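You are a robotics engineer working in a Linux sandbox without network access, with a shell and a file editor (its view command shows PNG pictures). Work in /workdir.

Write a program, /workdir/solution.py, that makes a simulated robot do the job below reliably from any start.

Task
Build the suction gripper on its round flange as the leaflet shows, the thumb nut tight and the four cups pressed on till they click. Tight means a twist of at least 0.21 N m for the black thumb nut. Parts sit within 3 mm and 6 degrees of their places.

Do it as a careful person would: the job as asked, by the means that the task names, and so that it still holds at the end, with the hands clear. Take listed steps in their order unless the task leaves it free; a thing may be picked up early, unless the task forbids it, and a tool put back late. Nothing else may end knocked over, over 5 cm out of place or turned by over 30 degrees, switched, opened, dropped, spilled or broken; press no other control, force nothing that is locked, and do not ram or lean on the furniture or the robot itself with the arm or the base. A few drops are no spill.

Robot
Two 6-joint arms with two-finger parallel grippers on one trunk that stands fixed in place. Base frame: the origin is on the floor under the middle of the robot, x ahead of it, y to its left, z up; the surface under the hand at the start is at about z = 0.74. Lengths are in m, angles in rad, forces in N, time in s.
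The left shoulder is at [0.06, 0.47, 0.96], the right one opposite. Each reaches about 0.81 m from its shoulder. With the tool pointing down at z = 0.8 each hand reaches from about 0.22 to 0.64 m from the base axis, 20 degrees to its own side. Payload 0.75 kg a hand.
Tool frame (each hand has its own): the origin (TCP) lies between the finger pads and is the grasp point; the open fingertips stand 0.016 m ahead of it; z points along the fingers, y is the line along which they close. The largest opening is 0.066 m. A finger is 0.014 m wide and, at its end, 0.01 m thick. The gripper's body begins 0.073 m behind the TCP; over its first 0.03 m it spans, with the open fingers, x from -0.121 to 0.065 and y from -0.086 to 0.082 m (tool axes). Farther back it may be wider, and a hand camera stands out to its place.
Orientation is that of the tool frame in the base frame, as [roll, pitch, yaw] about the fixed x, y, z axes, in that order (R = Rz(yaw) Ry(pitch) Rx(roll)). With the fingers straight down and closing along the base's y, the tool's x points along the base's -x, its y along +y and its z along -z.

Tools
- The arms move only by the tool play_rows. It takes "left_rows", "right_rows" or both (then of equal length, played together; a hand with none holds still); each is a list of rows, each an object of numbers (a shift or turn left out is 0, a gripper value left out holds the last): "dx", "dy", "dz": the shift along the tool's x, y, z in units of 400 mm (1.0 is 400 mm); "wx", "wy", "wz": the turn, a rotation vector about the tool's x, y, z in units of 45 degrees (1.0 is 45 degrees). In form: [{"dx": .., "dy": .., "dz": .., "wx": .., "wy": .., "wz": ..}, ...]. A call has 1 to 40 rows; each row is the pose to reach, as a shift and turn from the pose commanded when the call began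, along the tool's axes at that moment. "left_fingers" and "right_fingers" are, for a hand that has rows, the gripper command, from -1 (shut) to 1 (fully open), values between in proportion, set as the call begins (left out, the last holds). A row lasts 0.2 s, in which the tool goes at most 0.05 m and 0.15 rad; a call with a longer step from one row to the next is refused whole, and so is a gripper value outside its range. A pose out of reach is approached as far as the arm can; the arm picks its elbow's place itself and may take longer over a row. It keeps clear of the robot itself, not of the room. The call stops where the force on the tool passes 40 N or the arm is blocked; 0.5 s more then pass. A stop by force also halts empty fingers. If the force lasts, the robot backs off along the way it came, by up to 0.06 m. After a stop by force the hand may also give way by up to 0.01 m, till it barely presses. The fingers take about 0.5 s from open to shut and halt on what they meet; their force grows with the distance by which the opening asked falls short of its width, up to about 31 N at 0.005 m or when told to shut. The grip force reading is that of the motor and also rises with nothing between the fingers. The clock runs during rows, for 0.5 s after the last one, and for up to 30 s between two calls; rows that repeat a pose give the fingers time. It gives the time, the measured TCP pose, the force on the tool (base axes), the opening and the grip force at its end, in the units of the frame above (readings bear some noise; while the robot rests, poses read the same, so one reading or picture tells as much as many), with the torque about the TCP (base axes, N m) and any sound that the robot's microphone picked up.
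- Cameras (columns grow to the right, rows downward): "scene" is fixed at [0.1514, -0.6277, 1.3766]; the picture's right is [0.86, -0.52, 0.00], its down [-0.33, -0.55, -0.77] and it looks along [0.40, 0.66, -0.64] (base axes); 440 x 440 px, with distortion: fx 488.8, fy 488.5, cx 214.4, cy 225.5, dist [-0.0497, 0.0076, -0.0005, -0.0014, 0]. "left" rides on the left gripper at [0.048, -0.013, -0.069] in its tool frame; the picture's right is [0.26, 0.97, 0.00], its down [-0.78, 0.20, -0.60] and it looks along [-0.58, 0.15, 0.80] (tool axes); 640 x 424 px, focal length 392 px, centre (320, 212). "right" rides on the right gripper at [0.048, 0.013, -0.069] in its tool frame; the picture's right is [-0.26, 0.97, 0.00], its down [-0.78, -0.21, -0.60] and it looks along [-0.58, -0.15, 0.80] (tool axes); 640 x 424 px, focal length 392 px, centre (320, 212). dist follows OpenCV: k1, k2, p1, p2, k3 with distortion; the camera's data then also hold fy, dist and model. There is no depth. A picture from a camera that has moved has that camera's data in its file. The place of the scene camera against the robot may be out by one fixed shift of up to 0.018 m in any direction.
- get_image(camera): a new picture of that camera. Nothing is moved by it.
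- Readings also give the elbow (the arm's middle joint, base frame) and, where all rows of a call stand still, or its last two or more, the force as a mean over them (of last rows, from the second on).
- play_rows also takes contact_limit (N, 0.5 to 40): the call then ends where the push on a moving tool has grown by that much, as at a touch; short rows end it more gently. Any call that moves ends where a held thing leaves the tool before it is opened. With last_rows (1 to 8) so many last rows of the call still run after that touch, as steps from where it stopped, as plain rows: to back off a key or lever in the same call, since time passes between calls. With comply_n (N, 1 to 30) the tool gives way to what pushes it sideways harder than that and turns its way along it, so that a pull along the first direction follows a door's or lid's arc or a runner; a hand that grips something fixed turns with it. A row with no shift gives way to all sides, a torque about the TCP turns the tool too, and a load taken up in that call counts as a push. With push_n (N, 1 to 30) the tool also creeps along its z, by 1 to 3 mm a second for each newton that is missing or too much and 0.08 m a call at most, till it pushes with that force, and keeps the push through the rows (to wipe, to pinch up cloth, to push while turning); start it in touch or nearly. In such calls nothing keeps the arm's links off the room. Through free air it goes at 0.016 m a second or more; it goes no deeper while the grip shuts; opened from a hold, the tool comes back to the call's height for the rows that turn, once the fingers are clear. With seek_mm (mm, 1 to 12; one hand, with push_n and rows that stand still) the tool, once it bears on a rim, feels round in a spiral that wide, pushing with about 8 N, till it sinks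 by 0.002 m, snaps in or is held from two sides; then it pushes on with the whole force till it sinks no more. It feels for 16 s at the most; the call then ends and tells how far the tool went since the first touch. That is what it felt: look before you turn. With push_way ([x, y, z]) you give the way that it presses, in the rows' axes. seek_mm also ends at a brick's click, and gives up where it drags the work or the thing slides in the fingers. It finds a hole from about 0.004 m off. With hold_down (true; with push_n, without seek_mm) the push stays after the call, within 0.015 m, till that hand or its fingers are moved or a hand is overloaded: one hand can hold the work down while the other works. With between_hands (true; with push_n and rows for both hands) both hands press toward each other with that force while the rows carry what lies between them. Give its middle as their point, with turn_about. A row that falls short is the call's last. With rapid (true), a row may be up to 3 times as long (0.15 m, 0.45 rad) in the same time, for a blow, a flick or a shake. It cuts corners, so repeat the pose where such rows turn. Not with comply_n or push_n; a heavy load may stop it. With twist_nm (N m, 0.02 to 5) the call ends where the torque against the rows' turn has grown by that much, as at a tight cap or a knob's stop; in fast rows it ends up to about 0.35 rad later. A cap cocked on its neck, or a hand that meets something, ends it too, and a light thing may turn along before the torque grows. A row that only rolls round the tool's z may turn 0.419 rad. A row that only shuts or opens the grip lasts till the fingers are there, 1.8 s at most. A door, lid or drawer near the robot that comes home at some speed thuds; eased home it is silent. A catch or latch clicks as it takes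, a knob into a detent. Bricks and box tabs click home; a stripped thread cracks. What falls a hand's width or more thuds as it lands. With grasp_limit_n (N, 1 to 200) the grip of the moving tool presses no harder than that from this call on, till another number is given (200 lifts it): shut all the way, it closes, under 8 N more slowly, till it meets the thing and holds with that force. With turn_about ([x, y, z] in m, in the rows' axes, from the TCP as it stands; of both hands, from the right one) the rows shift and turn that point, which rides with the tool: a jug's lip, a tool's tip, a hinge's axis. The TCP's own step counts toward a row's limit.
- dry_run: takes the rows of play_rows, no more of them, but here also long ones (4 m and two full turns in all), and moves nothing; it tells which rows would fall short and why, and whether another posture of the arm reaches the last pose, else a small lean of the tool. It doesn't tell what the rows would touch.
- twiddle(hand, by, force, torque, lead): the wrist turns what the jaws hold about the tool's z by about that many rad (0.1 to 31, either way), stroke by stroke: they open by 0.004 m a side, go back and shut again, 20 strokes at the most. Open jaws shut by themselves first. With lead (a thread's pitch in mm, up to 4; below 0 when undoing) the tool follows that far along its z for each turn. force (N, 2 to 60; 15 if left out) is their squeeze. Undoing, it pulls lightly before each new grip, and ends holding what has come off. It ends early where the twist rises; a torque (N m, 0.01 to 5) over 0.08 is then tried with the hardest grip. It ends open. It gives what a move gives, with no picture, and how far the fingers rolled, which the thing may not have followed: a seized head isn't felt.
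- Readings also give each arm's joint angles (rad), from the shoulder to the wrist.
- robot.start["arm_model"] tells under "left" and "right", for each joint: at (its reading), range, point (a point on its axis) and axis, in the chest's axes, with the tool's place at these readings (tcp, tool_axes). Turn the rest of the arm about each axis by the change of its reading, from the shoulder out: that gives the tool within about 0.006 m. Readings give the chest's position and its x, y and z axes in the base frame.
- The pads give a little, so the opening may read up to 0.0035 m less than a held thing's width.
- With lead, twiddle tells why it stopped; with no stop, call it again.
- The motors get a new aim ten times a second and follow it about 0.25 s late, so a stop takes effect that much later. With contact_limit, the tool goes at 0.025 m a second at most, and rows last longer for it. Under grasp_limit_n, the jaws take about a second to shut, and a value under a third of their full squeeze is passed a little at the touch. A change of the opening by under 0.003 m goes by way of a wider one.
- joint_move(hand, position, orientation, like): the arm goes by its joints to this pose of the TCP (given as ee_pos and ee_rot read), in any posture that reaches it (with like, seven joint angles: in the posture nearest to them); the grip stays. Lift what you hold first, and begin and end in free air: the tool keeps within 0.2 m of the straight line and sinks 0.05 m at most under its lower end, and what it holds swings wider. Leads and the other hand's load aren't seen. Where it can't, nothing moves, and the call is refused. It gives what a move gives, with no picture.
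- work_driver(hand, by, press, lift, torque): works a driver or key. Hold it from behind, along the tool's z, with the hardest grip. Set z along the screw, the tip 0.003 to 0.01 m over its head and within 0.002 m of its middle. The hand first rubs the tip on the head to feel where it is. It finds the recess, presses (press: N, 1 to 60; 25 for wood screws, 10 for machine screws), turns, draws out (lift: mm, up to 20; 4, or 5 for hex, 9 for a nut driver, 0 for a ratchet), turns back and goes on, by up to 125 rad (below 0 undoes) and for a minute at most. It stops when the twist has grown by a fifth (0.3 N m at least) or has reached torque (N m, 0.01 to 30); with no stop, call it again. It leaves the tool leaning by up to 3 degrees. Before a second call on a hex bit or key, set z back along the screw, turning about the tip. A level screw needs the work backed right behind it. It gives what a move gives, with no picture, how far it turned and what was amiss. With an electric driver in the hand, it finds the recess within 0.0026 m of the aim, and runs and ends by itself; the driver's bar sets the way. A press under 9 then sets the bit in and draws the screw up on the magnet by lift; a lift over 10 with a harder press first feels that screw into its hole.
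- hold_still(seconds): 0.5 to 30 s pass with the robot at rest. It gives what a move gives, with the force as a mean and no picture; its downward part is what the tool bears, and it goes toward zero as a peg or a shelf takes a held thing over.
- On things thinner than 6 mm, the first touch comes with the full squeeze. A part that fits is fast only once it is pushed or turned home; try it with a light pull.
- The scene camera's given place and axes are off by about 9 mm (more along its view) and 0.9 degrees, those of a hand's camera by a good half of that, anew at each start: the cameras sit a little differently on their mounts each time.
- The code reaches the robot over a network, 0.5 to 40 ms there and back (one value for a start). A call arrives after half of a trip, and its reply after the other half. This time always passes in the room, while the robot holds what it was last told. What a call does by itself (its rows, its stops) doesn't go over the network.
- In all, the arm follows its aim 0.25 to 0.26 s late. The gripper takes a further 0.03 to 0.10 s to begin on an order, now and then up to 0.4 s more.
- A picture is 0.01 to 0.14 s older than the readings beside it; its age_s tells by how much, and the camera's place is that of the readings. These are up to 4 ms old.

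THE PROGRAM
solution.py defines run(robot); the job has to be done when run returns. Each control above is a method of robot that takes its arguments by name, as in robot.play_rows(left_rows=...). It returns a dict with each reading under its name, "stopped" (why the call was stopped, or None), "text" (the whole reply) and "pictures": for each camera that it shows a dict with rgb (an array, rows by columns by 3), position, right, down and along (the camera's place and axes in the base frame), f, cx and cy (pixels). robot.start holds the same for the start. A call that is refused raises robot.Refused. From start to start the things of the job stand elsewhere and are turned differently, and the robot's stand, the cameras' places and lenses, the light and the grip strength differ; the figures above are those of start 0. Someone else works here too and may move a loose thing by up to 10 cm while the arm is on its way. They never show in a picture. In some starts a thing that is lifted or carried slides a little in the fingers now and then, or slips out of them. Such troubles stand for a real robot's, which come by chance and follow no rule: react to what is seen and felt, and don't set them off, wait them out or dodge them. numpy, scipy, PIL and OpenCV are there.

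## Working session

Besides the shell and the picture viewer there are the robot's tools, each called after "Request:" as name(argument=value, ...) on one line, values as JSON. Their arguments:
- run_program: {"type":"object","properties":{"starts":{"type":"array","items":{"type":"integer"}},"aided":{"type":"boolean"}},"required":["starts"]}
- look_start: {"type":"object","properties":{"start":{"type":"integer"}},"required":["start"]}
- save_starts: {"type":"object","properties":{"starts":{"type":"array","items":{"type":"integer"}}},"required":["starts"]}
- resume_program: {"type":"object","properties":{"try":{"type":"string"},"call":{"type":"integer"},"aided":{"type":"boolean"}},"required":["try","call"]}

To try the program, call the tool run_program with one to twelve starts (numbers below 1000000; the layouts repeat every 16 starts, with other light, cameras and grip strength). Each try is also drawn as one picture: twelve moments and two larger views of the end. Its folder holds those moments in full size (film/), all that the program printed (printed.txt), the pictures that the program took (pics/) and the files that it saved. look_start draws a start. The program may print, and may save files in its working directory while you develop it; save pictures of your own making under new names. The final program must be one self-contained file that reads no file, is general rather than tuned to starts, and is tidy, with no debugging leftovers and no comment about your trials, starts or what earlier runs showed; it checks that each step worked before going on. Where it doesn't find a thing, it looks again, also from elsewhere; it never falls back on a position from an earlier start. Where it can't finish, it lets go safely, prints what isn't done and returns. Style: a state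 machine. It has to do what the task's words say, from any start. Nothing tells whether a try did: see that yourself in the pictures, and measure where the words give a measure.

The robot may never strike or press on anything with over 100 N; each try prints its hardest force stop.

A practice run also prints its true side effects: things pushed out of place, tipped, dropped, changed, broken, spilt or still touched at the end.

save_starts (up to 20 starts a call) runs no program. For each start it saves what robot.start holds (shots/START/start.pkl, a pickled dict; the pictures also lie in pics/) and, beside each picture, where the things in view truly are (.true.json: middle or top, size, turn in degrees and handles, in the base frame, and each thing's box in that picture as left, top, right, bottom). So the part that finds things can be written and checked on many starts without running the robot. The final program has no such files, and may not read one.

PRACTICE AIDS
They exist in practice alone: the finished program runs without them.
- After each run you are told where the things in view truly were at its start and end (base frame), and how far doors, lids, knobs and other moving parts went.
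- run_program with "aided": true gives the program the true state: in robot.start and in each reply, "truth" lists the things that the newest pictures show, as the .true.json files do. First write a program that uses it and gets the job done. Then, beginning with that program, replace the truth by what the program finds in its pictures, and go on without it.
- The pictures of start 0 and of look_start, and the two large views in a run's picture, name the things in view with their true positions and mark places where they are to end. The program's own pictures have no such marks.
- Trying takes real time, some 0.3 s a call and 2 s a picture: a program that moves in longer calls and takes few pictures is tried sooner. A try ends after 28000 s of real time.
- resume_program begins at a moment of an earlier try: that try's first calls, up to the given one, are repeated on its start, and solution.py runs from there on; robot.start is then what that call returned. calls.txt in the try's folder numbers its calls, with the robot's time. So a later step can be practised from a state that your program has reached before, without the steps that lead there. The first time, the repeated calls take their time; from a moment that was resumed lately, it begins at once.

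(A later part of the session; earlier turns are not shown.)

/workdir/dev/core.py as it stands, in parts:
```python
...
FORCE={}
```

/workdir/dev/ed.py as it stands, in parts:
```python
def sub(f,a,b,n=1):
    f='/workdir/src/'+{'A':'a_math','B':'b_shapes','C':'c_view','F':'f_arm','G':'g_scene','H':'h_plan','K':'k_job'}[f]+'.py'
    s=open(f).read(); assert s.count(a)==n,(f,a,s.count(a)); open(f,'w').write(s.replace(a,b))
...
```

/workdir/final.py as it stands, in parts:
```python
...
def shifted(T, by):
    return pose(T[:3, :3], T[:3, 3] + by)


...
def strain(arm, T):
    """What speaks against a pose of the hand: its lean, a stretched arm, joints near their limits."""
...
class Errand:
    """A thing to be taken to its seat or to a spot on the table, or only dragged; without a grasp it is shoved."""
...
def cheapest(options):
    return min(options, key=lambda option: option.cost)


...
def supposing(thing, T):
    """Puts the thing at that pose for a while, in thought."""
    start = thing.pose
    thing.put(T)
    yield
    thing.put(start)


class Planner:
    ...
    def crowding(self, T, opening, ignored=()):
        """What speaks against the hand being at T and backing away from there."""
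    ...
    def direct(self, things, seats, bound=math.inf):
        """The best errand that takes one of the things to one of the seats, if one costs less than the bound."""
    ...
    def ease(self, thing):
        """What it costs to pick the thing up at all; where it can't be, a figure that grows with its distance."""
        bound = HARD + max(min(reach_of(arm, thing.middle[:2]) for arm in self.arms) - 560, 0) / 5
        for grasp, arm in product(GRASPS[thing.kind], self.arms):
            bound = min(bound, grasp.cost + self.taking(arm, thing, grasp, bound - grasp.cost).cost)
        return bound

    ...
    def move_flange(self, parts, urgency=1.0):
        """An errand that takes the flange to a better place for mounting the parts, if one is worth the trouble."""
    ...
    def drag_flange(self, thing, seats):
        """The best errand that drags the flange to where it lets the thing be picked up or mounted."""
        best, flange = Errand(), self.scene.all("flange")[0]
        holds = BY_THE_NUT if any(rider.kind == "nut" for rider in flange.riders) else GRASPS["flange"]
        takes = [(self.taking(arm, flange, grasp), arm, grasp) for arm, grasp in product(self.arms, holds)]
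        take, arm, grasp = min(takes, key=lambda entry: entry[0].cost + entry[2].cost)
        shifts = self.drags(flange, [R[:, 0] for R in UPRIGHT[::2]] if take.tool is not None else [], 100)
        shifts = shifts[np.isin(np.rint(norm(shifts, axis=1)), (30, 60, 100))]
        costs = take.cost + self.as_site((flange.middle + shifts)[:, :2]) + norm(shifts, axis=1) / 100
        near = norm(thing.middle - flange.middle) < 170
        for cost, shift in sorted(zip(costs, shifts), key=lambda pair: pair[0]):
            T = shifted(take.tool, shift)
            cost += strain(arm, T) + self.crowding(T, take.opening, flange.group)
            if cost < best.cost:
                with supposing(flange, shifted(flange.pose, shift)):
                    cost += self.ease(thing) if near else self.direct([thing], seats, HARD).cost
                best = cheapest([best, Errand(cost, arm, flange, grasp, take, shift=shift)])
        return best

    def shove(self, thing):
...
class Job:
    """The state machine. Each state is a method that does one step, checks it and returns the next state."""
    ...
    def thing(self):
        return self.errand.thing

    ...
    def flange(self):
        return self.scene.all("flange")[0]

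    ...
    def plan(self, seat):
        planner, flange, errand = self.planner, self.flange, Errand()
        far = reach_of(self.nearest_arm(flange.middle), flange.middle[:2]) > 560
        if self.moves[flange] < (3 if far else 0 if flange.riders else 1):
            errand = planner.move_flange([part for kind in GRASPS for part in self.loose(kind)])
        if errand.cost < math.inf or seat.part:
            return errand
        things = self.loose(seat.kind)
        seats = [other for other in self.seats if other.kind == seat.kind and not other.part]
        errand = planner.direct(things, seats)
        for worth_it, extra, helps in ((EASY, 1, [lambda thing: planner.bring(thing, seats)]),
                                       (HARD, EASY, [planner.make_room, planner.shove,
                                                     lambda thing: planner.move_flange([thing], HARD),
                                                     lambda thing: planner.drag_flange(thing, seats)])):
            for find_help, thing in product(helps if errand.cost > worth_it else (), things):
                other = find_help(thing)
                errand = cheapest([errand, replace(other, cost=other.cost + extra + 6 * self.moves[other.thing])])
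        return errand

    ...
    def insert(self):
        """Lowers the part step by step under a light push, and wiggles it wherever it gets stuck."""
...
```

```bash
cd /workdir && cat src/f_arm.py; cat dev/core.py dev/wrap.py dev/ed.py dev/br.sh dev/lg.sh
```

```text
# ---------------------------------------------------------------- arms

# Spread of an arm's errors: base shift, base tilt, joint zeros, camera shift, camera turn.
ERROR_SPREAD = np.r_[6, 5, 2, np.radians([0.35, 0.35, 1.2, 0.15, 0.15, 3.5, 2.5, 1.5]),
                     7, 5, 7, np.radians([0.6, 0.6, 0.7])]
# How far each joint's aim has to lead it when it turns back, stands and turns on; and the misses not worth a move.
LEADS = np.array([[-3.3, -46, -12, -3, -4.5, -3.3], [0, -23, -4, 0, 0, 0], [3.3, -4, 3, 3, 4, 3.3]]) / 1000
NEAR_ENOUGH = np.array([1.2, 1.5, 1.5, 1, 1, 3]) / 1000
STIFFNESS = np.array([160, 230, 260, 50, 70, 20]) * 1000.0     # N mm a rad
WIDEST = 66.0
MOST_TWIST = 0.42   # N m
TOUCHING, PRESSING = 4.0, 8.0       # upward forces: one that is hardly the joints' friction, and one that surely isn't


class Arm:
    """One arm, moved in true coordinates by way of its calibration."""

    def __init__(self, robot, side):
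        self.robot, self.side = robot, side
        self.reply = robot.start
        self.errors = np.zeros(len(ERROR_SPREAD))
        self.expected = self.errors.copy()              # what is known of them before any part is seen
        self.certainty = np.diag(ERROR_SPREAD ** -2)
        self.white = np.full(3, 130.0)
        self.aim = self.joints      # the joint angles last commanded, as far as they are known
        self.load = 0.0             # the weight in the hand, if it is worth mentioning
        self.clicked = False        # whether a click was heard while this arm was at work
        picture = robot.start["pictures"][side]
        u, _, v = np.linalg.svd(np.c_[picture["right"], picture["down"], picture["along"]])
        self.given_mount = inv(read_pose(robot.start, side)) @ pose(u @ v, np.array(picture["position"]) * 1000)

    # calibration

    def base(self, errors):
        R, shoulder = rot(np.r_[errors[3:5], 0]), SHOULDER[self.side]
        return pose(R, shoulder + errors[:3] - R @ shoulder)

    def tool_at(self, joints, errors=None):
        errors = self.errors if errors is None else errors
        return self.base(errors) @ forward(self.side, joints + errors[5:11])

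    def mount(self, errors=None):
        return nudged(self.given_mount, (self.errors if errors is None else errors)[11:])

    def sensitivity(self, joints):
        """How the camera's pose changes with each of the errors."""
        camera, steps = self.tool_at(joints) @ self.mount(), ERROR_SPREAD * 1e-3
        return np.array([gap(camera, self.tool_at(joints, e) @ self.mount(e))
                         for e in self.errors + np.diag(steps)]).T / steps

    def joints_for(self, T):
        return inverse(self.side, inv(self.base(self.errors)) @ T) - self.errors[5:11]

    def slopes(self, point):
        """For each joint, the twist that it gives the tool about that point of it."""
        q, at = self.joints, pose(None, point)
        return np.array([gap(self.tool_at(q) @ at, self.tool_at(q + step) @ at) for step in 1e-4 * np.eye(6)]).T * 1e4

    def slack(self, T):
        """How far the pose keeps the joints from their limits and the arm from being straight."""
        q = self.joints_for(T)
        return min((q - JOINT_LOW).min(), (JOINT_HIGH - q).min(), q[2] - 0.3, q[4] - 0.15)

    def facing(self, p, lean=0.0, roll=0.0):
        """The pose at p that leans away from the shoulder; at roll 0 the camera is on the shoulder's side."""
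        return pose(rot_z(heading(np.asarray(p) - SHOULDER[self.side])) @ rot_y(-lean) @ rot_z(roll) @ DOWN, p)

    # readings

    @property
    def joints(self):
        return inverse(self.side, read_pose(self.reply, self.side))

    @property
    def tool(self):
        return self.tool_at(self.joints)

    @property
    def opening(self):
        return self.reply[self.side + "_gripper_width"] * 1000

    @property
    def force(self):
        return np.array(self.reply[self.side + "_ft_force"])

    @property
    def torque(self):
        return np.array(self.reply[self.side + "_wrist_torque"])

    def listen(self, reply):
        self.clicked |= any(sound in reply["text"].partition("heard:")[2] for sound in ("snap", "click"))
        return reply

    # motion

    def play(self, path, opening=None, **options):
        """Plays joint aims as rows. Returns False if a touch or a limit ended them early."""
        options = dict(options)
        if opening is not None:
            options[self.side + "_fingers"] = float(np.clip(2 * opening / WIDEST - 1, -1, 1))
        path = self.fill(path)
        while len(path):
            start, rows = inv(forward(self.side, self.aim)), []
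            for q in path[:40]:
                step = start @ forward(self.side, q)
                turn = rotvec(step[:3, :3])
                if rows and norm(turn) > 2.7:
                    break
                rows.append(dict(zip(("dx", "dy", "dz", "wx", "wy", "wz"),
                                     np.r_[step[:3, 3] / 400, turn / deg(45)].tolist())))
            self.reply = self.listen(self.robot.play_rows(**{self.side + "_rows": rows}, **options))
            if self.reply["stopped"] or "is now the measured" in self.reply["text"]:
                self.aim = self.joints
                return False
            self.aim, path = np.array(path[len(rows) - 1]), path[len(rows):]
        return True

    def fill(self, path):
        """The path with further aims put in wherever a step is too long for one row."""
        filled = [self.aim]
        for q in path:
            last = filled[-1]
            step = gap(forward(self.side, last), forward(self.side, q))
            count = math.ceil(max(norm(step[:3]) / 46, norm(step[3:]) / 0.14, 1))
            filled += [last + (q - last) * (k + 1) / count for k in range(count)]
        return filled[1:]

    def straight(self, start, end, pace=40.0):
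        """Joint aims that take the TCP along a straight line, at most pace mm a row."""
        A, B = self.tool_at(start), self.tool_at(end)
        swing = rotvec(turn_onto(A[:3, 2], B[:3, 2]))
        turn = norm(swing) + abs(end[5] - start[5]) + abs(end[0] - start[0]) + abs(end[3] - start[3])
        rise = (start[1] - end[1]) / 0.03 if self.load else 0
        count = math.ceil(max(norm(B[:3, 3] - A[:3, 3]) / pace, turn / 0.13, rise, 1))
        path = []
        for u in np.arange(1, count + 1) / count:
            q = self.joints_for(pose(rot(swing * u) @ A[:3, :3], A[:3, 3] + (B[:3, 3] - A[:3, 3]) * u))
            path.append(np.r_[q[:5], start[5] + (end[5] - start[5]) * u])
        return path

    def follow(self, path, push=None, **options):
        """Takes the joints along the path, leading each by as much as its friction holds it back.

        With a push (N) the shoulder bears down all the way, and the joints are braced for that much more force.
        """
        at, aims = self.joints, []
        brace = self.slopes(TIP)[2] * (self.load - (push or 0)) / STIFFNESS
        for q in path:
            way = (np.sign(q - at) * (np.abs(q - at) > NEAR_ENOUGH)).astype(int)
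            at = np.where(way, q, at)
            if push is not None:
                way[1] = 1
            leads = LEADS[way + 1, range(6)]
            leads[1] *= norm(forward(self.side, at)[:2, 3] - SHOULDER[self.side][:2]) / 500
            aims.append(at + leads + brace)
        if not self.play(aims + aims[-1:], **options):
            return False
        if self.force[2] + self.load < (PRESSING if push is None else TOUCHING):
            miss = self.joints - at     # it tells that the commanded pose is not quite where it was thought to be
            self.aim = self.aim + 0.6 * np.clip(miss, -0.03, 0.03) * ((way != 0) | (np.abs(miss) > 0.003))
        return True

    def move(self, *poses, pace=40.0, **options):
        path = [self.joints]
        for T in poses:
            path += self.straight(path[-1], self.joints_for(T), min(pace, 25) if self.load else pace)
        return self.heave(path[1:]) if self.load else self.follow(path[1:], **options)

    def heave(self, path):
        """Follows the path step by step and waits for the shoulder, which can only just raise a load."""
        for q in path:
            for _ in range(4):
                if not self.follow([q]):
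                    return False
                log('      heave', ((self.joints - q) * 1000).round(), 'z %.0f' % self.tool[2, 3], 'lev %.0f' % leverage(self, self.tool))  # dev
                if self.joints[1] < q[1] + 0.018:
                    break
            else:
                return False
        return True

    def steer(self, T, point, push=None, swings=np.zeros((1, 6))):
        """Takes a point of the tool down to where it is in the pose T, and then through the swings about there.

        Only the shoulder and the wrist move: they alone can make small steps without turning back far.
        """
        weights, level = np.array([1, 1, 1, 30, 30, 30]), [0, 1, 3, 4, 5]
        J = self.slopes(point) * weights[:, None]
        miss = gap(self.tool @ pose(None, point), T @ pose(None, point)) * weights
        down = max((np.linalg.pinv(J[:, [1, 3, 4, 5]]) @ miss)[0], 0)
        wrists = (miss - J[:, 1] * down + swings * weights)[:, level] @ np.linalg.pinv(J[level, 3:]).T
        return self.follow([self.joints + np.r_[0, down, 0, wrist] for wrist in wrists], push)

    def jump(self, T):
        """Goes to a pose in free air by the joints; after that the commanded pose is known exactly."""
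        self.aim = self.joints_for(T)
        T = forward(self.side, self.aim)
        angles = [math.atan2(T[2, 1], T[2, 2]), -math.asin(T[2, 0]), math.atan2(T[1, 0], T[0, 0])]
        self.reply = self.robot.joint_move(hand=self.side, position=(T[:3, 3] / 1000).tolist(), orientation=angles,
                                           like=self.reply[self.side + "_joint angles"])

    def roll(self, angle, pace, push):
        """Rolls the hand clockwise while it pushes down. Returns the twist that was reached."""
        turns = np.linspace(0, angle, 1 + math.ceil(angle / pace))
        free = self.follow([self.joints + np.r_[np.zeros(5), turn] for turn in turns], push, twist_nm=MOST_TWIST)
        log('   roll', free, 'q5 %.2f' % self.joints[5], 'z %.1f' % self.tool[2, 3], state(self), tail(self))  # dev
        return self.torque[2] if free else MOST_TWIST

    def grip(self, opening, rows=4):
        """Eases off whatever the tool presses on and sets the fingers."""
        self.follow([self.joints])
        self.follow([self.joints] * rows, opening=opening)

    def look(self):
        return self.view(self.listen(self.robot.get_image(camera=self.side))["pictures"][self.side])

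    def view(self, picture):
        view = View(picture, self.side, self.joints, self.opening)
        self.place(view)
        view.balance(self.white)
        self.white = view.white
        return view

    def place(self, view):
        view.tool = self.tool_at(view.joints)
        view.camera = view.tool @ self.mount()
        view.cover_fingers()
        view.camera = nudged(view.camera, view.slip)

    def find_white(self, views):
        """Takes the commonest colour in the views for that of the mat."""
        pixels = np.vstack([view.sample() for view in views])
        pixels = pixels[pixels[:, 1] > 0.5 * np.median(pixels[:, 1])]
        hues = hue(pixels)
        commonest = max(hues[::50], key=lambda trial: (norm(hues - trial, axis=1) < 0.06).sum())
        self.white = np.median(pixels[norm(hues - commonest, axis=1) < 0.1], 0) / MAT
        for view in views:
            view.balance(self.white)

    def find_mount(self, views):
        """Places the camera on the hand by the fully open fingers, which alone stay sharp in the mean picture."""
        mean = np.mean([view.rgb for view in views], 0).astype(np.uint8)
        view = View(dict(self.robot.start["pictures"][self.side], rgb=mean), self.side, self.joints, WIDEST)
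        view.camera, tool = self.given_mount, np.eye(4)
        self.errors, self.certainty = np.zeros(len(ERROR_SPREAD)), np.diag(ERROR_SPREAD ** -2)
        fingers = both_fingers(FINGER_EDGES, WIDEST)
        edges = np.vstack(fingers)
        uv, normals = view.trace(edges, tool)
        shifts = np.repeat([view.best_shift(finger, tool, 60)[1] for finger in fingers], len(FINGER_EDGES), 0)
        match = Match(edges[:, :3], uv + shifts, normals, len(edges))
        prior = np.diag(ERROR_SPREAD[11:] ** -2)
        for reach in (60, 60, 12, 8, 5, 3, 2, 2):
            if reach < 60:
                match = view.match(edges, tool, reach)
            H, b = view.equations(match, tool, reach / 4)
            A = -carry(view.eye, np.zeros(3))
            self.errors[11:] -= np.linalg.solve(A.T @ H @ A + prior, A.T @ b + prior @ self.errors[11:])
            view.camera = self.mount()
        self.expected = self.errors.copy()
        self.certainty[11:, 11:] += A.T @ H @ A

import glob,pickle,os
for _f in sorted(glob.glob('/workdir/src/[a-y]_*.py')): exec(compile(open(_f).read(),_f,'exec'),globals())
np.set_printoptions(precision=3,suppress=True,linewidth=170)
def kind_of(n):
    for k,w in(('flange','gripper flange'),('frame','cup frame'),('gasket','gasket'),('board','parts board'),('cup','suction cup'),('washer','thick washer'),('nut','thumb nut'),('pin','dowel'),('rest','rest block')):
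        if w in n: return k
def true_things(tr):
    return [Thing(kind_of(t['name']),pose(rot_z(deg(t['yaw'])),[t['centre'][0]*1000,t['centre'][1]*1000,t['foot_top_z'][0]*1000])) for t in tr if kind_of(t['name'])]
def dots(im,uv,col=(255,0,255),sc=1,r=12):
    for u,v in uv:
        if abs(u)<3000 and abs(v)<3000: cv2.circle(im,(int(((u+.5)*sc-.5)*16),int(((v+.5)*sc-.5)*16)),r,col,-1,cv2.LINE_AA,4)
def tile(ims,cols=3,sc=1,out='/workdir/pics/a.png'):
    ims=list(ims)
    while len(ims)%cols: ims.append(0*ims[0])
    cv2.imwrite(out,cv2.resize(np.vstack([np.hstack(ims[i:i+cols]) for i in range(0,len(ims),cols)])[...,::-1],None,fx=sc,fy=sc,interpolation=cv2.INTER_AREA))
def old_views(run):
    L=pickle.load(open(f'/workdir/runs/{run}/log.pkl','rb')); out=[]
    for tag,r,x in L:
        if tag.startswith('pic') and 'scene' not in tag:
            h=tag[4:]; out.append(View(r['pictures'][h],h,inverse(h,read_pose(x,h)),x[h+'_gripper_width']*1000)); out[-1].read=x
    return L,out
def camnom(h):
    s=1 if h=='left' else -1
    u,_,v=np.linalg.svd(np.array([[.2562*s,.9666,0],[-.7755,.2055*s,-.597],[-.577,.153*s,.802]]).T)
    return pose(u@v,[47.9,-12.9*s,-69.2])

RUNS={1:'007_start1',**{k:f'008_start{k}' for k in(16,19,21,22,23,26,27,28,29,30,31)}}
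class Fake:
    def __init__(s,start): s.start=start
def survey_data(st):
    out,start=pickle.load(open(f'/workdir/runs/{RUNS[st]}/views.pkl','rb')); return out,start
def truth_of(st):
    d={}
    for f in glob.glob(f'/workdir/shots/{st%16}/pics/*.true.json'):
        import json; j=json.load(open(f))
        for t in (j if isinstance(j,list) else j['things']): d[t['name'],tuple(np.round(t['centre'],2))]=t
    return list(d.values())
def load_survey(st):
    out,start=survey_data(st); arms={h:Arm(Fake(start),h) for h in('left','right')}; V=[]
    for h,a in arms.items():
        W=[]
        for p,side,q,o in out:
            if side==h and o>60:
                v=View(p,h,q,o); W.append(v)
        a.find_mount(W)
        for v in W: a.place(v)
        V+=W
    return arms,V

import time
MOST_CALLS=[1300,3600]
LOG=[None]
def log(*a):
    if LOG[0]: print(*a,file=LOG[0],flush=True)
class Counted:
    def __init__(s,robot,n=0): s.r,s.n,s.start,s.Refused=robot,n,robot.start,robot.Refused; s.f=open('replies.txt','w'); s.t=0; s.t0=time.time()
    def __getattr__(s,k):
        if k.startswith('__'): raise AttributeError(k)
        def call(**kw):
            if s.n>MOST_CALLS[0] or time.time()-s.t0>MOST_CALLS[1]: raise TimeoutError('dev guard')
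            r=getattr(s.r,k)(**kw); s.n+=1; s.last=r; s.t=r.get('t',s.t)
            print('#',s.n,k,{a:(len(b) if a.endswith('rows') and isinstance(b,list) else b) for a,b in kw.items()},file=s.f)
            if k!='get_image': print('  ',' | '.join(l for l in r['text'].split('\n') if not any(w in l for w in('joint angles','elbow','chest','_ee_','wrist_torque','joints allow','mean force','grip_force')))[:700],file=s.f)
            s.f.flush(); return r
        return call
def checkpoint(robot,state,name=None):
    import copyreg,io
    class P(pickle.Pickler):
        def persistent_id(s,o): return 'robot' if o is robot else None
    with open(f'ck_{name or robot.n}.pkl','wb') as f: P(f).dump((robot.n,state))
    log('checkpoint',name,robot.n)
def restore(robot,path):
    class U(pickle.Unpickler):
        def persistent_load(s,p): return robot
    n,state=U(open('/workdir/runs/'+path,'rb')).load()
    if robot is not None: robot.n=n
    return state
def _vstate(s): return {k:v for k,v in s.__dict__.items() if k not in('smooth','_flow','_colours')}
def _vset(s,d): s.__dict__.update(d); s._flow,s._colours={},{}; s.smooth=cv2.GaussianBlur(np.sqrt(s.rgb.astype(np.float32)+8)*22,(0,0),0.7)
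View.__getstate__=_vstate; View.__setstate__=_vset
def overlay(v,things,sc=1):
    im=cv2.resize(v.rgb,None,fx=sc,fy=sc,interpolation=cv2.INTER_CUBIC) if sc!=1 else v.rgb.copy()
    for t in filter(v.sees,things): dots(im,v.project(apply(t.pose,v.facing(t,things)[:,:3])),sc=sc)
    return im
def guarded(fn):
    def run(robot):
        LOG[0]=open('log.txt','w')
        try: fn(Counted(robot))
        except Exception as e:
            import traceback; log(traceback.format_exc()); print("ERR",repr(e)[:200])
    return run
SURVEY=[(270,320,940,-15,30),(280,360,920,-20,-45),(380,230,960,5,-95),(470,310,900,-20,30),(420,120,920,-20,30),(500,40,930,25,105),(270,30,930,-15,-15)]
def do_survey(robot):
    arms={h:Arm(robot,h) for h in('left','right')}; V=[a.view(robot.start['pictures'][h]) for h,a in arms.items()]
    for h,s in(('left',1),('right',-1)): arms[h].jump(arms[h].facing((300,s*400,1000)))
    for h,s in(('left',1),('right',-1)):
        a=arms[h]
        for x,y,z,l,r in SURVEY: a.move(a.facing((x,s*y,z),deg(l),deg(s*r))); V.append(a.look())
        a.move(a.facing((300,s*400,1000)))
    S=Scene(arms); S.study(V); return S,V
def at_tip(R,p): return pose(R,np.asarray(p,float)-R@TIP)
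def down(yaw): return rot_z(yaw)@DOWN
def state(a): return 'F %s M %s w %.1f g %.0f'%(a.force.round(1),a.torque.round(2),a.opening,a.reply[a.side+'_grip_force'])
SNAPS=[]
def snap(a,things):
    v=a.look(); SNAPS.append((v,[Thing(t.kind,t.pose.copy()) for t in things])); pickle.dump(SNAPS,open('snaps.pkl','wb')); return v

def err(a,P,pt=TIP): return (rot_z(-a.joints[0])@(apply(a.tool,pt)-apply(P,pt))).round(1)
def tail(a): return ' | '.join(l for l in a.reply['text'].split('\n') if l and not l.startswith(('t:','left_','right_','chest','left joints','right joints','stops so')))[:300]
def keep(v,things):
    import copy
    w=copy.copy(v) if 0 else View.__new__(View); w.__dict__.update(_vstate(v)); n=len(SNAPS); SNAPS.append(0); log('     [snap %d]'%n)
    os.makedirs('snaps',exist_ok=True); w.rgb=cv2.imencode('.jpg',w.rgb,[1,95])[1]; w.blind=np.packbits(w.blind)
    pickle.dump((w.__dict__,[(t.kind,t.pose.copy()) for t in things]),open('snaps/%d.pkl'%n,'wb'))
def load_snap(run,n):
    d,th=pickle.load(open(f'/workdir/runs/{run}/snaps/{n}.pkl','rb')); d['rgb']=cv2.imdecode(d['rgb'],1); d['blind']=np.unpackbits(d['blind']).reshape(424,640)>0
    v=View.__new__(View); _vset(v,d); return v,[Thing(k,T,lean_of(T)>.05) for k,T in th]
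def desc(e):
    if e.cost==math.inf: return 'none'
    sl=math.degrees(math.acos(np.clip(-e.grasp.hold[2,2],-1,1))) if e.grasp else 0
    return '%s %-6s (%d,%d) cost %.1f take %.1f lean %d open %d slant %d -> %s'%(e.arm.side[0],e.thing.kind,*e.thing.middle[:2],e.cost,e.take.cost,math.degrees(math.pi-lean_of(e.take.tool)),e.take.opening-(e.grasp.width if e.grasp else 0),sl,'seat' if e.seat else ('shove ' if not e.grasp else 'drag ')+str(e.shift.round()) if e.shift is not None else '%s %d'%(e.spot.round(),math.degrees(lean_of(e.left))))

import gzip,copy
def _astate(s):
    d=dict(s.__dict__); d['robot']=None; d['reply']={k:v for k,v in s.reply.items() if k!='pictures'}; return d
Arm.__getstate__=_astate
DUMPS=[0]
def dump(job):
    if not LOG[0] or LOG[0].name!='log.txt': return
    os.makedirs('jobs',exist_ok=True); r=job.robot; job.robot=None
    pickle.dump(job,gzip.open('jobs/%d.gz'%DUMPS[0],'wb',compresslevel=1)); job.robot=r; log('     [snap job %d]'%DUMPS[0]); DUMPS[0]+=1
def load_job(run,n):
    J=pickle.load(gzip.open(f'/workdir/runs/{run}/jobs/{n}.gz')); J.planner.__dict__.setdefault('tried',[]); J.scene.__dict__.setdefault('glaring',[]); return J
FORCE={}
import sys; sys.path.insert(0,'/workdir/dev')
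import core
@core.guarded
def run(robot): core.Job(robot).run()
def sub(f,a,b,n=1):
    f='/workdir/src/'+{'A':'a_math','B':'b_shapes','C':'c_view','F':'f_arm','G':'g_scene','H':'h_plan','K':'k_job'}[f]+'.py'
    s=open(f).read(); assert s.count(a)==n,(f,a,s.count(a)); open(f,'w').write(s.replace(a,b))
def cut(f,a,b,new):
    f='/workdir/src/'+{'A':'a_math','B':'b_shapes','C':'c_view','F':'f_arm','G':'g_scene','H':'h_plan','K':'k_job'}[f]+'.py'
    s=open(f).read(); assert s.count(a)==1,(a,s.count(a)); i=s.index(a); j=s.index(b,i); open(f,'w').write(s[:i]+new+s[j:])
#!/bin/bash
# briefest log
/workdir/dev/lg.sh $1 ${2:-130} | grep -v -E "step 0|heave|== hover|== judge| off | work |^ *$|== drag" | sed -E 's/np.float64//g; s/ F \[[^]]* (-?[0-9.]+) ?\] w/ fz \1 w/' | awk '/^ step/{s=s" "$2; next} {if(s){print "   stalls"s; s=""}; print}'
#!/bin/bash
# brief log: lg.sh RUN [width]
grep -v -E "snap|refit|   down|in hand|== (lift|grasp|approach|align|insert|release|aim|choose|set_down|screw)|seen True|flange True|  height|roll True|  shut|set down True|so far|^   (board|flange|frame|gasket|cup|rest|nut|washer|pin) " /workdir/runs/$1/log.txt | sed -E 's/ M \[[^]]* +([-0-9.]+) *\]/ Mz \1/; s/the (left|right) tool went since the first touch/went/; s/([0-9]\.[0-9]{2})[0-9]+/\1/g; s/stopped in row [0-9]+ \((left|right) hand\)//; s/; the commanded pose is now the measured one//; s/ +/ /g; s/ Mz [-0-9.]+ w ([0-9.]+) g [0-9]+/ w\1/; s/array//' | cut -c1-${2:-120}
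```

```bash
cd /workdir && cat > /tmp/e.py <<'EOF'
import sys; sys.path.insert(0,'/workdir/dev')
from ed import *
sub('H','''        near = norm(thing.middle - flange.middle) < 170
        for cost, shift in sorted(zip(costs, shifts), key=lambda pair: pair[0]):
            T = shifted(take.tool, shift)
            cost += strain(arm, T) + self.crowding(T, take.opening, flange.group)
            if cost < best.cost:
                with supposing(flange, shifted(flange.pose, shift)):
                    cost += self.ease(thing) if near else self.direct([thing], seats, HARD).cost
                best = cheapest([best, Errand(cost, arm, flange, grasp, take, shift=shift)])
        return best
''','''        onward = self.relief(thing, seats)
        for cost, shift in sorted(zip(costs, shifts), key=lambda pair: pair[0]):
            T = shifted(take.tool, shift)
            cost += strain(arm, T) + self.crowding(T, take.opening, flange.group)
            if cost < best.cost:
                cost += onward(shifted(flange.pose, shift))
                best = cheapest([best, Errand(cost, arm, flange, grasp, take, shift=shift)])
        return best

    def fetch_flange(self, thing, seats):
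        """The errand that takes the flange to the arm which can pick the thing up, if that helps."""
        errand = self.move_flange([thing], HARD)
        return replace(errand, cost=errand.cost + self.relief(thing, seats)(errand.left)) if errand.arm else errand

    def relief(self, thing, seats):
        """A function of the flange's pose: what is then left of the trouble with the thing; infinite if most is."""
        stuck = self.ease(thing) > EASY

        def trouble():
            return self.ease(thing) if stuck else self.direct([thing], seats, HARD).cost

        def onward(T):
            with supposing(self.scene.all("flange")[0], T):
                return cost if (cost := trouble()) < enough else math.inf

        enough = min(trouble(), HARD) - 4
        return onward
''')
sub('K','''                                                     lambda thing: planner.move_flange([thing], HARD),
''','''                                                     lambda thing: planner.fetch_flange(thing, seats),
''')
EOF
python3 /tmp/e.py; python3 --version; export OMP_NUM_THREADS=1 OPENBLAS_NUM_THREADS=1; cat dev/p1.py | head -50; (V=1 timeout 250 python3 -u dev/p1.py t11 > /tmp/t11.txt 2>&1 &) ; timeout 250 python3 -u dev/p1.py 024_start62:17 | tail -20; cat /tmp/t11.txt | cut -c1-200 | tail -30
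```

```text
Python 3.13.15
# offline: play the plan on a surveyed scene (N), on true places (tN) or on a dumped job (RUN:n)
from core import *
import sys,time
LOG[0]=sys.stdout if os.environ.get('V') else None
def load(arg):
    if ':' in arg:
        J=load_job(*arg.split(':'))
        for a in J.arms.values(): a.load=0
        return J
    st=16 if arg[0]=='t' else int(arg)
    S,V=pickle.load(open(f'/workdir/dev/scene{st}.pkl','rb'))
    for t in S.things: t.riders=[]
    S.glaring=[]; S.map_heights(V)
    if arg[0]=='t':
        S.things=true_things(truth_of(int(arg[1:]))); S.heights[:,60:255]=0; S.heights[80:540,255:270]=0; S.open[80:540,40:270]=True
        for a in S.arms.values(): a.errors[:]=0
    J=Job.__new__(Job); J.scene=S; J.arms=S.arms; J.planner=Planner(S); J.seats=leaflet(); J.moves=Counter(); return J
def play(J,most=30):
    S,P,fl=J.scene,J.planner,J.flange
    for n in range(most):
        seat=next((s for s in J.seats if not s.part),None)
        if not seat: break
        t0=time.time(); e=J.plan(seat)
        if e.cost>5 or not e.seat: print('  ',seat.kind,desc(e),'%.0fs'%(time.time()-t0))
        if e.cost==math.inf:
            t=J.loose(seat.kind)[0]; seat.part=t; t.put(P.seat_pose(seat)); fl.riders.append(t); continue
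        t=e.thing
        if e.seat: e.seat.part=t; t.put(P.seat_pose(e.seat)); fl.riders.append(t); continue
        J.moves[t]+=1
        if e.grasp and e.shift is not None: T=shifted(t.pose,e.shift)
        elif e.grasp:
            T=e.left
            if t.kind=='cup' and lean_of(T)>.5: T=resting('cup',rot_z(heading(T[:3,2]))@rot_y(deg(70)),e.spot,TABLE)
        else:
            R=t.pose[:3,:3]; R=R if t.kind in('pin','cup') else turn_onto(R[:,2],UP*np.sign(R[2,2]))@R
            T=resting(t.kind,R,t.middle[:2]+e.shift[:2]*.85,TABLE)
        t.put(T)
if __name__=='__main__':
  for arg in sys.argv[1:]: print('==',arg); play(load(arg))
== 024_start62:17
   cup l flange (373,185) cost 8.3 take 0.2 lean 0 open 16 slant 0 -> drag [60.  0.  0.] 25s
   cup l cup    (311,162) cost 5.8 take 4.0 lean 39 open 16 slant 29 -> seat 0s
== t11
   pin l flange (239,49) cost 5.8 take 0.1 lean 0 open 15 slant 0 -> [285.  10.] 0 3s
    so far none | other none
    so far none | other none
```

```bash
cd /workdir && sleep 45; cat /tmp/t11.txt | cut -c1-200 | tail -30; python3 dev/build.py; cat > dev/wrap.py <<'EOF'
import sys,os; sys.path.insert(0,'/workdir/dev')
import core
@core.guarded
def run(robot):
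    if os.getcwd().endswith('start66'): core.FORCE['loose']=2
    core.Job(robot).run()
EOF
cp dev/wrap.py solution.py; ls runs | tail -3; ls runs/024_start62
```

```text
== t11
   pin l flange (239,49) cost 5.8 take 0.1 lean 0 open 15 slant 0 -> [285.  10.] 0 3s
    so far none | other none
    so far none | other none
    so far none | other none
    so far none | other none
    so far none | other none
   gasket none 37s
   cup r cup    (381,1) cost 6.3 take 5.3 lean 22 open 10 slant 22 -> seat 3s
unused: []
undefined: set()
2397 lines
024_start62
024_start63
024_start64
calls.txt
film
film.png
jobs
log.txt
pics
printed.txt
replies.txt
snaps
solution.py
```

Request:
run_program(starts=[65,66,67,68,72,75,78,79])

```text
start 65: the program ran to its end; ended at 1086 s after 631 calls; force stops 0; side effects: none; picture: runs/025_start65/film.png
truly, at the start (base frame, m): gripper flange middle [0.35, 0.138, 0.777], turned -151.0 degrees; dowel pin middle [0.28, -0.025, 0.755], turned 33.0 degrees; dowel pin middle [0.425, -0.236, 0.755], turned -7.0 degrees; red gasket middle [0.534, 0.172, 0.751], turned 33.0 degrees; blue cup frame middle [0.465, 0.301, 0.758], turned -169.0 degrees; thick washer middle [0.372, -0.191, 0.742], turned 148.0 degrees; black thumb nut middle [0.507, 0.143, 0.747], turned -157.0 degrees; orange suction cup middle [0.314, -0.148, 0.754], turned 121.0 degrees; orange suction cup middle [0.54, 0.031, 0.754], turned 135.0 degrees; orange suction cup middle [0.454, 0.1, 0.754], turned 86.0 degrees; orange suction cup middle [0.563, -0.147, 0.754], turned 167.0 degrees; wooden parts board middle [0.435, -0.075, 0.749], turned -90.0 degrees; wooden rest block middle [0.325, 0.3, 0.747], turned -90.0 degrees; new element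 middle [0.395, -0.49, 0.767], turned -90.0 degrees
truly, at the end (base frame, m): gripper flange middle [0.353, 0.135, 0.777], turned 132.0 degrees; dowel pin middle [0.335, 0.155, 0.783], turned -67.0 degrees; dowel pin middle [0.371, 0.115, 0.783], turned -6.0 degrees; red gasket middle [0.353, 0.134, 0.784], turned 132.0 degrees; blue cup frame middle [0.353, 0.134, 0.804], turned 132.0 degrees; thick washer middle [0.353, 0.135, 0.8], turned -61.0 degrees; black thumb nut middle [0.353, 0.135, 0.809], turned 30.0 degrees; orange suction cup middle [0.365, 0.071, 0.826], turned 45.0 degrees; orange suction cup middle [0.415, 0.116, 0.826], turned 63.0 degrees; orange suction cup middle [0.342, 0.198, 0.826], turned 108.0 degrees; orange suction cup middle [0.291, 0.152, 0.826], turned 178.0 degrees; new element middle [0.395, -0.49, 0.767], turned -90.0 degrees; wooden rest block middle [0.325, 0.3, 0.747], turned -90.0 degrees; clogged element middle [0.435, -0.64, 0.799], turned -90.0 degrees; white fuse middle [0.47, 0.673, 0.765], turned -90.0 degrees; wooden parts board middle [0.435, -0.075, 0.749], turned -90.0 degrees
The suction gripper is built.

start 66: the program ran to its end; ended at 1192 s after 683 calls; force stops 0; side effects: none; picture: runs/025_start66/film.png
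truly, at the start (base frame, m): gripper flange middle [0.368, 0.046, 0.777], turned 32.0 degrees; dowel pin middle [0.247, 0.043, 0.755], turned -23.0 degrees; dowel pin middle [0.331, 0.138, 0.755], turned 18.0 degrees; red gasket middle [0.305, 0.281, 0.742], turned 72.0 degrees; blue cup frame middle [0.473, 0.257, 0.758], turned 18.0 degrees; thick washer middle [0.518, 0.087, 0.742], turned -164.0 degrees; black thumb nut middle [0.293, -0.271, 0.747], turned -96.0 degrees; orange suction cup middle [0.372, -0.347, 0.754], turned -77.0 degrees; orange suction cup middle [0.449, -0.332, 0.754], turned 84.0 degrees; orange suction cup middle [0.553, -0.181, 0.754], turned 131.0 degrees; orange suction cup middle [0.54, 0.031, 0.754], turned -111.0 degrees; wooden rest block middle [0.325, 0.2, 0.747], turned -90.0 degrees; wooden parts board middle [0.435, -0.175, 0.749], turned -90.0 degrees; gripper leaflet middle [0.708, -0.004, 0.873], turned -94.0 degrees
truly, at the end (base frame, m): gripper flange middle [0.281, 0.095, 0.777], turned -65.0 degrees; dowel pin middle [0.293, 0.071, 0.783], turned -59.0 degrees; dowel pin middle [0.27, 0.119, 0.783], turned 79.0 degrees; red gasket middle [0.281, 0.095, 0.784], turned -65.0 degrees; blue cup frame middle [0.281, 0.095, 0.804], turned 115.0 degrees; black thumb nut middle [0.281, 0.095, 0.809], turned 15.0 degrees; orange suction cup middle [0.335, 0.06, 0.826], turned -177.0 degrees; orange suction cup middle [0.273, 0.031, 0.826], turned -1.0 degrees; orange suction cup middle [0.226, 0.13, 0.826], turned -157.0 degrees; orange suction cup middle [0.288, 0.159, 0.826], turned 159.0 degrees; red mushroom head middle [0.345, 0.56, 0.754], turned -90.0 degrees; new element middle [0.395, -0.59, 0.767], turned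 -90.0 degrees; wooden rest block middle [0.325, 0.2, 0.747], turned -90.0 degrees; white fuse middle [0.47, 0.573, 0.765], turned -90.0 degrees; orange lamp lens middle [0.31, 0.63, 0.751], turned -90.0 degrees; grey fuse cap middle [0.38, 0.63, 0.754], turned -90.0 degrees
The suction gripper is built.

start 67: the program ran to its end; ended at 1325 s after 776 calls; force stops 0; side effects: none; picture: runs/025_start67/film.png
truly, at the start (base frame, m): gripper flange middle [0.404, 0.001, 0.777], turned -177.0 degrees; dowel pin middle [0.382, -0.104, 0.755], turned -137.0 degrees; dowel pin middle [0.589, -0.25, 0.755], turned 22.0 degrees; red gasket middle [0.338, 0.144, 0.751], turned -100.0 degrees; blue cup frame middle [0.503, 0.241, 0.758], turned -11.0 degrees; thick washer middle [0.402, -0.246, 0.742], turned 174.0 degrees; black thumb nut middle [0.533, -0.062, 0.747], turned 109.0 degrees; orange suction cup middle [0.439, 0.111, 0.754], turned -55.0 degrees; orange suction cup middle [0.541, 0.001, 0.754], turned -153.0 degrees; orange suction cup middle [0.511, 0.118, 0.754], turned 31.0 degrees; orange suction cup middle [0.338, -0.172, 0.754], turned -159.0 degrees; wooden rest block middle [0.371, 0.15, 0.747], turned -88.0 degrees; wooden parts board middle [0.485, -0.225, 0.749], turned -90.0 degrees
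truly, at the end (base frame, m): gripper flange middle [0.372, 0.044, 0.777], turned 33.0 degrees; dowel pin middle [0.349, 0.029, 0.783], turned 157.0 degrees; red gasket middle [0.372, 0.045, 0.784], turned -147.0 degrees; blue cup frame middle [0.372, 0.044, 0.804], turned 33.0 degrees; black thumb nut middle [0.372, 0.044, 0.809], turned 47.0 degrees; orange suction cup middle [0.308, 0.043, 0.826], turned -79.0 degrees; orange suction cup middle [0.437, 0.046, 0.826], turned -117.0 degrees; orange suction cup middle [0.4, 0.103, 0.826], turned -35.0 degrees; orange suction cup middle [0.344, -0.014, 0.826], turned -44.0 degrees; wooden rest block middle [0.37, 0.15, 0.747], turned -88.0 degrees; wooden parts board middle [0.485, -0.225, 0.749], turned -90.0 degrees; new element middle [0.445, -0.64, 0.767], turned -90.0 degrees; dark parts rack middle [0.555, 0.585, 0.75], turned -90.0 degrees
The suction gripper is built.

start 68: the program ran to its end; ended at 1208 s after 708 calls; force stops 0; side effects: none; picture: runs/025_start68/film.png
truly, at the start (base frame, m): gripper flange middle [0.382, -0.002, 0.777], turned -90.0 degrees; dowel pin middle [0.278, -0.249, 0.755], turned 175.0 degrees; dowel pin middle [0.46, 0.083, 0.755], turned 147.0 degrees; red gasket middle [0.596, -0.042, 0.742], turned 72.0 degrees; blue cup frame middle [0.513, 0.212, 0.758], turned 95.0 degrees; thick washer middle [0.322, -0.148, 0.742], turned 133.0 degrees; black thumb nut middle [0.34, -0.222, 0.747], turned -171.0 degrees; orange suction cup middle [0.414, 0.126, 0.754], turned -110.0 degrees; orange suction cup middle [0.594, -0.143, 0.754], turned -93.0 degrees; orange suction cup middle [0.348, 0.104, 0.754], turned 27.0 degrees; orange suction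 cup middle [0.62, -0.233, 0.754], turned -93.0 degrees; wooden rest block middle [0.325, 0.2, 0.747], turned -90.0 degrees; wooden parts board middle [0.435, -0.175, 0.749], turned -90.0 degrees
truly, at the end (base frame, m): gripper flange middle [0.285, 0.003, 0.777], turned -169.0 degrees; dowel pin middle [0.258, -0.002, 0.783], turned 23.0 degrees; dowel pin middle [0.311, 0.009, 0.783], turned 46.0 degrees; red gasket middle [0.284, 0.003, 0.784], turned -168.0 degrees; blue cup frame middle [0.284, 0.003, 0.804], turned 11.0 degrees; black thumb nut middle [0.285, 0.003, 0.809], turned -81.0 degrees; orange suction cup middle [0.332, 0.047, 0.826], turned 106.0 degrees; orange suction cup middle [0.345, -0.02, 0.826], turned -35.0 degrees; orange suction cup middle [0.224, 0.027, 0.826], turned -171.0 degrees; orange suction cup middle [0.236, -0.04, 0.826], turned -123.0 degrees; red mushroom head middle [0.345, 0.56, 0.754], turned -90.0 degrees; new element middle [0.395, -0.59, 0.767], turned -90.0 degrees; wooden rest block middle [0.325, 0.2, 0.747], turned -90.0 degrees; white fuse middle [0.47, 0.573, 0.765], turned -90.0 degrees; orange lamp lens middle [0.31, 0.63, 0.751], turned -90.0 degrees; grey fuse cap middle [0.38, 0.63, 0.754], turned -90.0 degrees
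The suction gripper is built.

start 72: the program ran to its end; ended at 1283 s after 785 calls; force stops 0; side effects: none; picture: runs/025_start72/film.png
truly, at the start (base frame, m): gripper flange middle [0.423, 0.058, 0.777], turned -171.0 degrees; dowel pin middle [0.341, -0.214, 0.755], turned -119.0 degrees; red gasket middle [0.617, 0.185, 0.742], turned 159.0 degrees; blue cup frame middle [0.497, 0.314, 0.758], turned -103.0 degrees; thick washer middle [0.509, -0.282, 0.742], turned -63.0 degrees; black thumb nut middle [0.322, 0.117, 0.747], turned -120.0 degrees; orange suction cup middle [0.318, 0.281, 0.754], turned -162.0 degrees; orange suction cup middle [0.618, -0.244, 0.754], turned 179.0 degrees; orange suction cup middle [0.558, 0.028, 0.754], turned -70.0 degrees; orange suction cup middle [0.544, 0.105, 0.754], turned -20.0 degrees; wooden rest block middle [0.375, 0.25, 0.747], turned -90.0 degrees; wooden parts board middle [0.485, -0.125, 0.749], turned -90.0 degrees
truly, at the end (base frame, m): gripper flange middle [0.403, 0.039, 0.777], turned 45.0 degrees; dowel pin middle [0.384, 0.02, 0.783], turned 100.0 degrees; red gasket middle [0.404, 0.039, 0.784], turned 46.0 degrees; blue cup frame middle [0.404, 0.039, 0.804], turned -135.0 degrees; black thumb nut middle [0.403, 0.039, 0.809], turned 114.0 degrees; orange suction cup middle [0.418, 0.103, 0.826], turned 111.0 degrees; orange suction cup middle [0.389, -0.024, 0.826], turned -113.0 degrees; orange suction cup middle [0.467, 0.055, 0.826], turned -82.0 degrees; orange suction cup middle [0.341, 0.024, 0.826], turned -44.0 degrees; wooden rest block middle [0.375, 0.25, 0.747], turned -90.0 degrees; new element middle [0.445, -0.54, 0.767], turned -90.0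 degrees; white fuse middle [0.52, 0.623, 0.765], turned -90.0 degrees; clogged element middle [0.485, -0.69, 0.799], turned -90.0 degrees; white fuse middle [0.52, 0.663, 0.765], turned -90.0 degrees; wooden parts board middle [0.485, -0.125, 0.749], turned -90.0 degrees; clear relay middle [0.595, 0.635, 0.766], turned -90.0 degrees
The suction gripper is built.

start 75: the program ran to its end; ended at 749 s after 391 calls; force stops 0; side effects: none; picture: runs/025_start75/film.png
truly, at the start (base frame, m): gripper flange middle [0.239, 0.049, 0.777], turned 83.0 degrees; dowel pin middle [0.282, -0.079, 0.755], turned 68.0 degrees; dowel pin middle [0.454, -0.015, 0.755], turned 128.0 degrees; red gasket middle [0.27, 0.209, 0.752], turned -90.0 degrees; blue cup frame middle [0.409, 0.174, 0.758], turned -69.0 degrees; thick washer middle [0.449, -0.367, 0.742], turned 28.0 degrees; black thumb nut middle [0.557, -0.108, 0.747], turned -29.0 degrees; orange suction cup middle [0.262, -0.238, 0.754], turned -46.0 degrees; orange suction cup middle [0.376, -0.08, 0.754], turned -46.0 degrees; orange suction cup middle [0.409, 0.059, 0.754], turned -171.0 degrees; orange suction cup middle [0.381, 0.001, 0.754], turned 171.0 degrees; wooden parts board middle [0.385, -0.225, 0.749], turned -90.0 degrees; wooden rest block middle [0.238, 0.185, 0.747], turned -110.0 degrees; gripper leaflet middle [0.716, 0.014, 0.873], turned -89.0 degrees
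truly, at the end (base frame, m): gripper flange middle [0.275, 0.073, 0.777], turned 164.0 degrees; dowel pin middle [0.249, 0.08, 0.783], turned -80.0 degrees; dowel pin middle [0.301, 0.065, 0.783], turned 161.0 degrees; red gasket middle [0.27, 0.209, 0.752], turned -90.0 degrees; blue cup frame middle [0.409, 0.174, 0.758], turned -69.0 degrees; thick washer middle [0.449, -0.367, 0.742], turned 28.0 degrees; black thumb nut middle [0.557, -0.108, 0.747], turned -29.0 degrees; orange suction cup middle [0.409, 0.059, 0.754], turned -171.0 degrees; orange suction cup middle [0.381, 0.001, 0.754], turned 171.0 degrees; red mushroom head middle [0.295, 0.51, 0.754], turned -90.0 degrees; white fuse middle [0.42, 0.523, 0.765], turned -90.0 degrees; grey fuse cap middle [0.33, 0.58, 0.754], turned -90.0 degrees; white fuse middle [0.42, 0.563, 0.765], turned -90.0 degrees; orange lamp lens middle [0.26, 0.58, 0.751], turned -90.0 degrees; wooden parts board middle [0.385, -0.225, 0.749], turned -90.0 degrees; clear relay middle [0.495, 0.535, 0.766], turned -90.0 degrees
Not done: gasket, frame, washer, nut, cup, cup, cup, cup (the gasket would not go on).

start 78: the program ran to its end; ended at 1166 s after 686 calls; force stops 0; side effects: none; picture: runs/025_start78/film.png
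truly, at the start (base frame, m): gripper flange middle [0.402, 0.155, 0.777], turned -12.0 degrees; dowel pin middle [0.496, 0.157, 0.755], turned -103.0 degrees; dowel pin middle [0.519, 0.106, 0.755], turned -121.0 degrees; red gasket middle [0.285, 0.134, 0.742], turned -55.0 degrees; blue cup frame middle [0.442, 0.313, 0.758], turned -15.0 degrees; thick washer middle [0.292, 0.025, 0.742], turned -159.0 degrees; black thumb nut middle [0.293, -0.143, 0.747], turned -124.0 degrees; orange suction cup middle [0.305, 0.23, 0.754], turned 77.0 degrees; orange suction cup middle [0.355, -0.06, 0.753], turned 34.0 degrees; orange suction cup middle [0.498, -0.261, 0.754], turned 136.0 degrees; orange suction cup middle [0.527, 0.066, 0.754], turned 6.0 degrees; wooden parts board middle [0.431, -0.08, 0.749], turned -93.0 degrees; wooden rest block middle [0.325, 0.3, 0.747], turned -90.0 degrees; gripper leaflet middle [0.692, 0.143, 0.873], turned -99.0 degrees
truly, at the end (base frame, m): gripper flange middle [0.398, 0.16, 0.777], turned -60.0 degrees; dowel pin middle [0.384, 0.183, 0.783], turned -126.0 degrees; dowel pin middle [0.411, 0.136, 0.783], turned -138.0 degrees; red gasket middle [0.398, 0.158, 0.784], turned 120.0 degrees; blue cup frame middle [0.398, 0.159, 0.804], turned -61.0 degrees; black thumb nut middle [0.398, 0.16, 0.809], turned 122.0 degrees; orange suction cup middle [0.341, 0.19, 0.826], turned 54.0 degrees; orange suction cup middle [0.454, 0.128, 0.826], turned -37.0 degrees; orange suction cup middle [0.395, 0.094, 0.826], turned 113.0 degrees; orange suction cup middle [0.4, 0.224, 0.826], turned 53.0 degrees; new element middle [0.395, -0.49, 0.767], turned -90.0 degrees; wooden rest block middle [0.325, 0.3, 0.747], turned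 -90.0 degrees; clogged element middle [0.435, -0.64, 0.799], turned -90.0 degrees; red mushroom head middle [0.345, 0.66, 0.754], turned -90.0 degrees; white fuse middle [0.47, 0.713, 0.765], turned -90.0 degrees; wooden parts board middle [0.431, -0.08, 0.749], turned -93.0 degrees
The suction gripper is built.

start 79: the program ran to its end; ended at 1228 s after 751 calls; force stops 0; side effects: none; picture: runs/025_start79/film.png
truly, at the start (base frame, m): gripper flange middle [0.552, 0.065, 0.777], turned -172.0 degrees; dowel pin middle [0.269, 0.136, 0.755], turned -31.0 degrees; dowel pin middle [0.42, 0.112, 0.755], turned -50.0 degrees; red gasket middle [0.297, -0.019, 0.742], turned -140.0 degrees; blue cup frame middle [0.563, 0.327, 0.758], turned 166.0 degrees; thick washer middle [0.347, -0.187, 0.742], turned 158.0 degrees; black thumb nut middle [0.463, 0.191, 0.747], turned -109.0 degrees; orange suction cup middle [0.369, -0.249, 0.754], turned 161.0 degrees; orange suction cup middle [0.566, -0.096, 0.754], turned -100.0 degrees; orange suction cup middle [0.36, 0.058, 0.754], turned 77.0 degrees; orange suction cup middle [0.482, -0.297, 0.754], turned -180.0 degrees; wooden rest block middle [0.325, 0.25, 0.747], turned -90.0 degrees; wooden parts board middle [0.435, -0.125, 0.749], turned -90.0 degrees; clear relay middle [0.545, 0.635, 0.766], turned -90.0 degrees; gripper leaflet middle [0.785, 0.069, 0.873], turned -80.0 degrees
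truly, at the end (base frame, m): gripper flange middle [0.398, 0.328, 0.777], turned -167.0 degrees; dowel pin middle [0.372, 0.322, 0.783], turned -15.0 degrees; dowel pin middle [0.425, 0.335, 0.783], turned -13.0 degrees; red gasket middle [0.399, 0.329, 0.784], turned 13.0 degrees; blue cup frame middle [0.398, 0.329, 0.804], turned -167.0 degrees; black thumb nut middle [0.398, 0.328, 0.809], turned 51.0 degrees; orange suction cup middle [0.337, 0.349, 0.826], turned -65.0 degrees; orange suction cup middle [0.444, 0.375, 0.826], turned -95.0 degrees; orange suction cup middle [0.352, 0.283, 0.826], turned -66.0 degrees; orange suction cup middle [0.459, 0.308, 0.826], turned -59.0 degrees; new element middle [0.395, -0.54, 0.767], turned -90.0 degrees; wooden rest block middle [0.325, 0.25, 0.747], turned -90.0 degrees; red mushroom head middle [0.345, 0.61, 0.754], turned -90.0 degrees; white fuse middle [0.47, 0.623, 0.765], turned -90.0 degrees; orange lamp lens middle [0.31, 0.68, 0.751], turned -90.0 degrees; clogged element middle [0.435, -0.69, 0.799], turned -90.0 degrees
The suction gripper is built.
```

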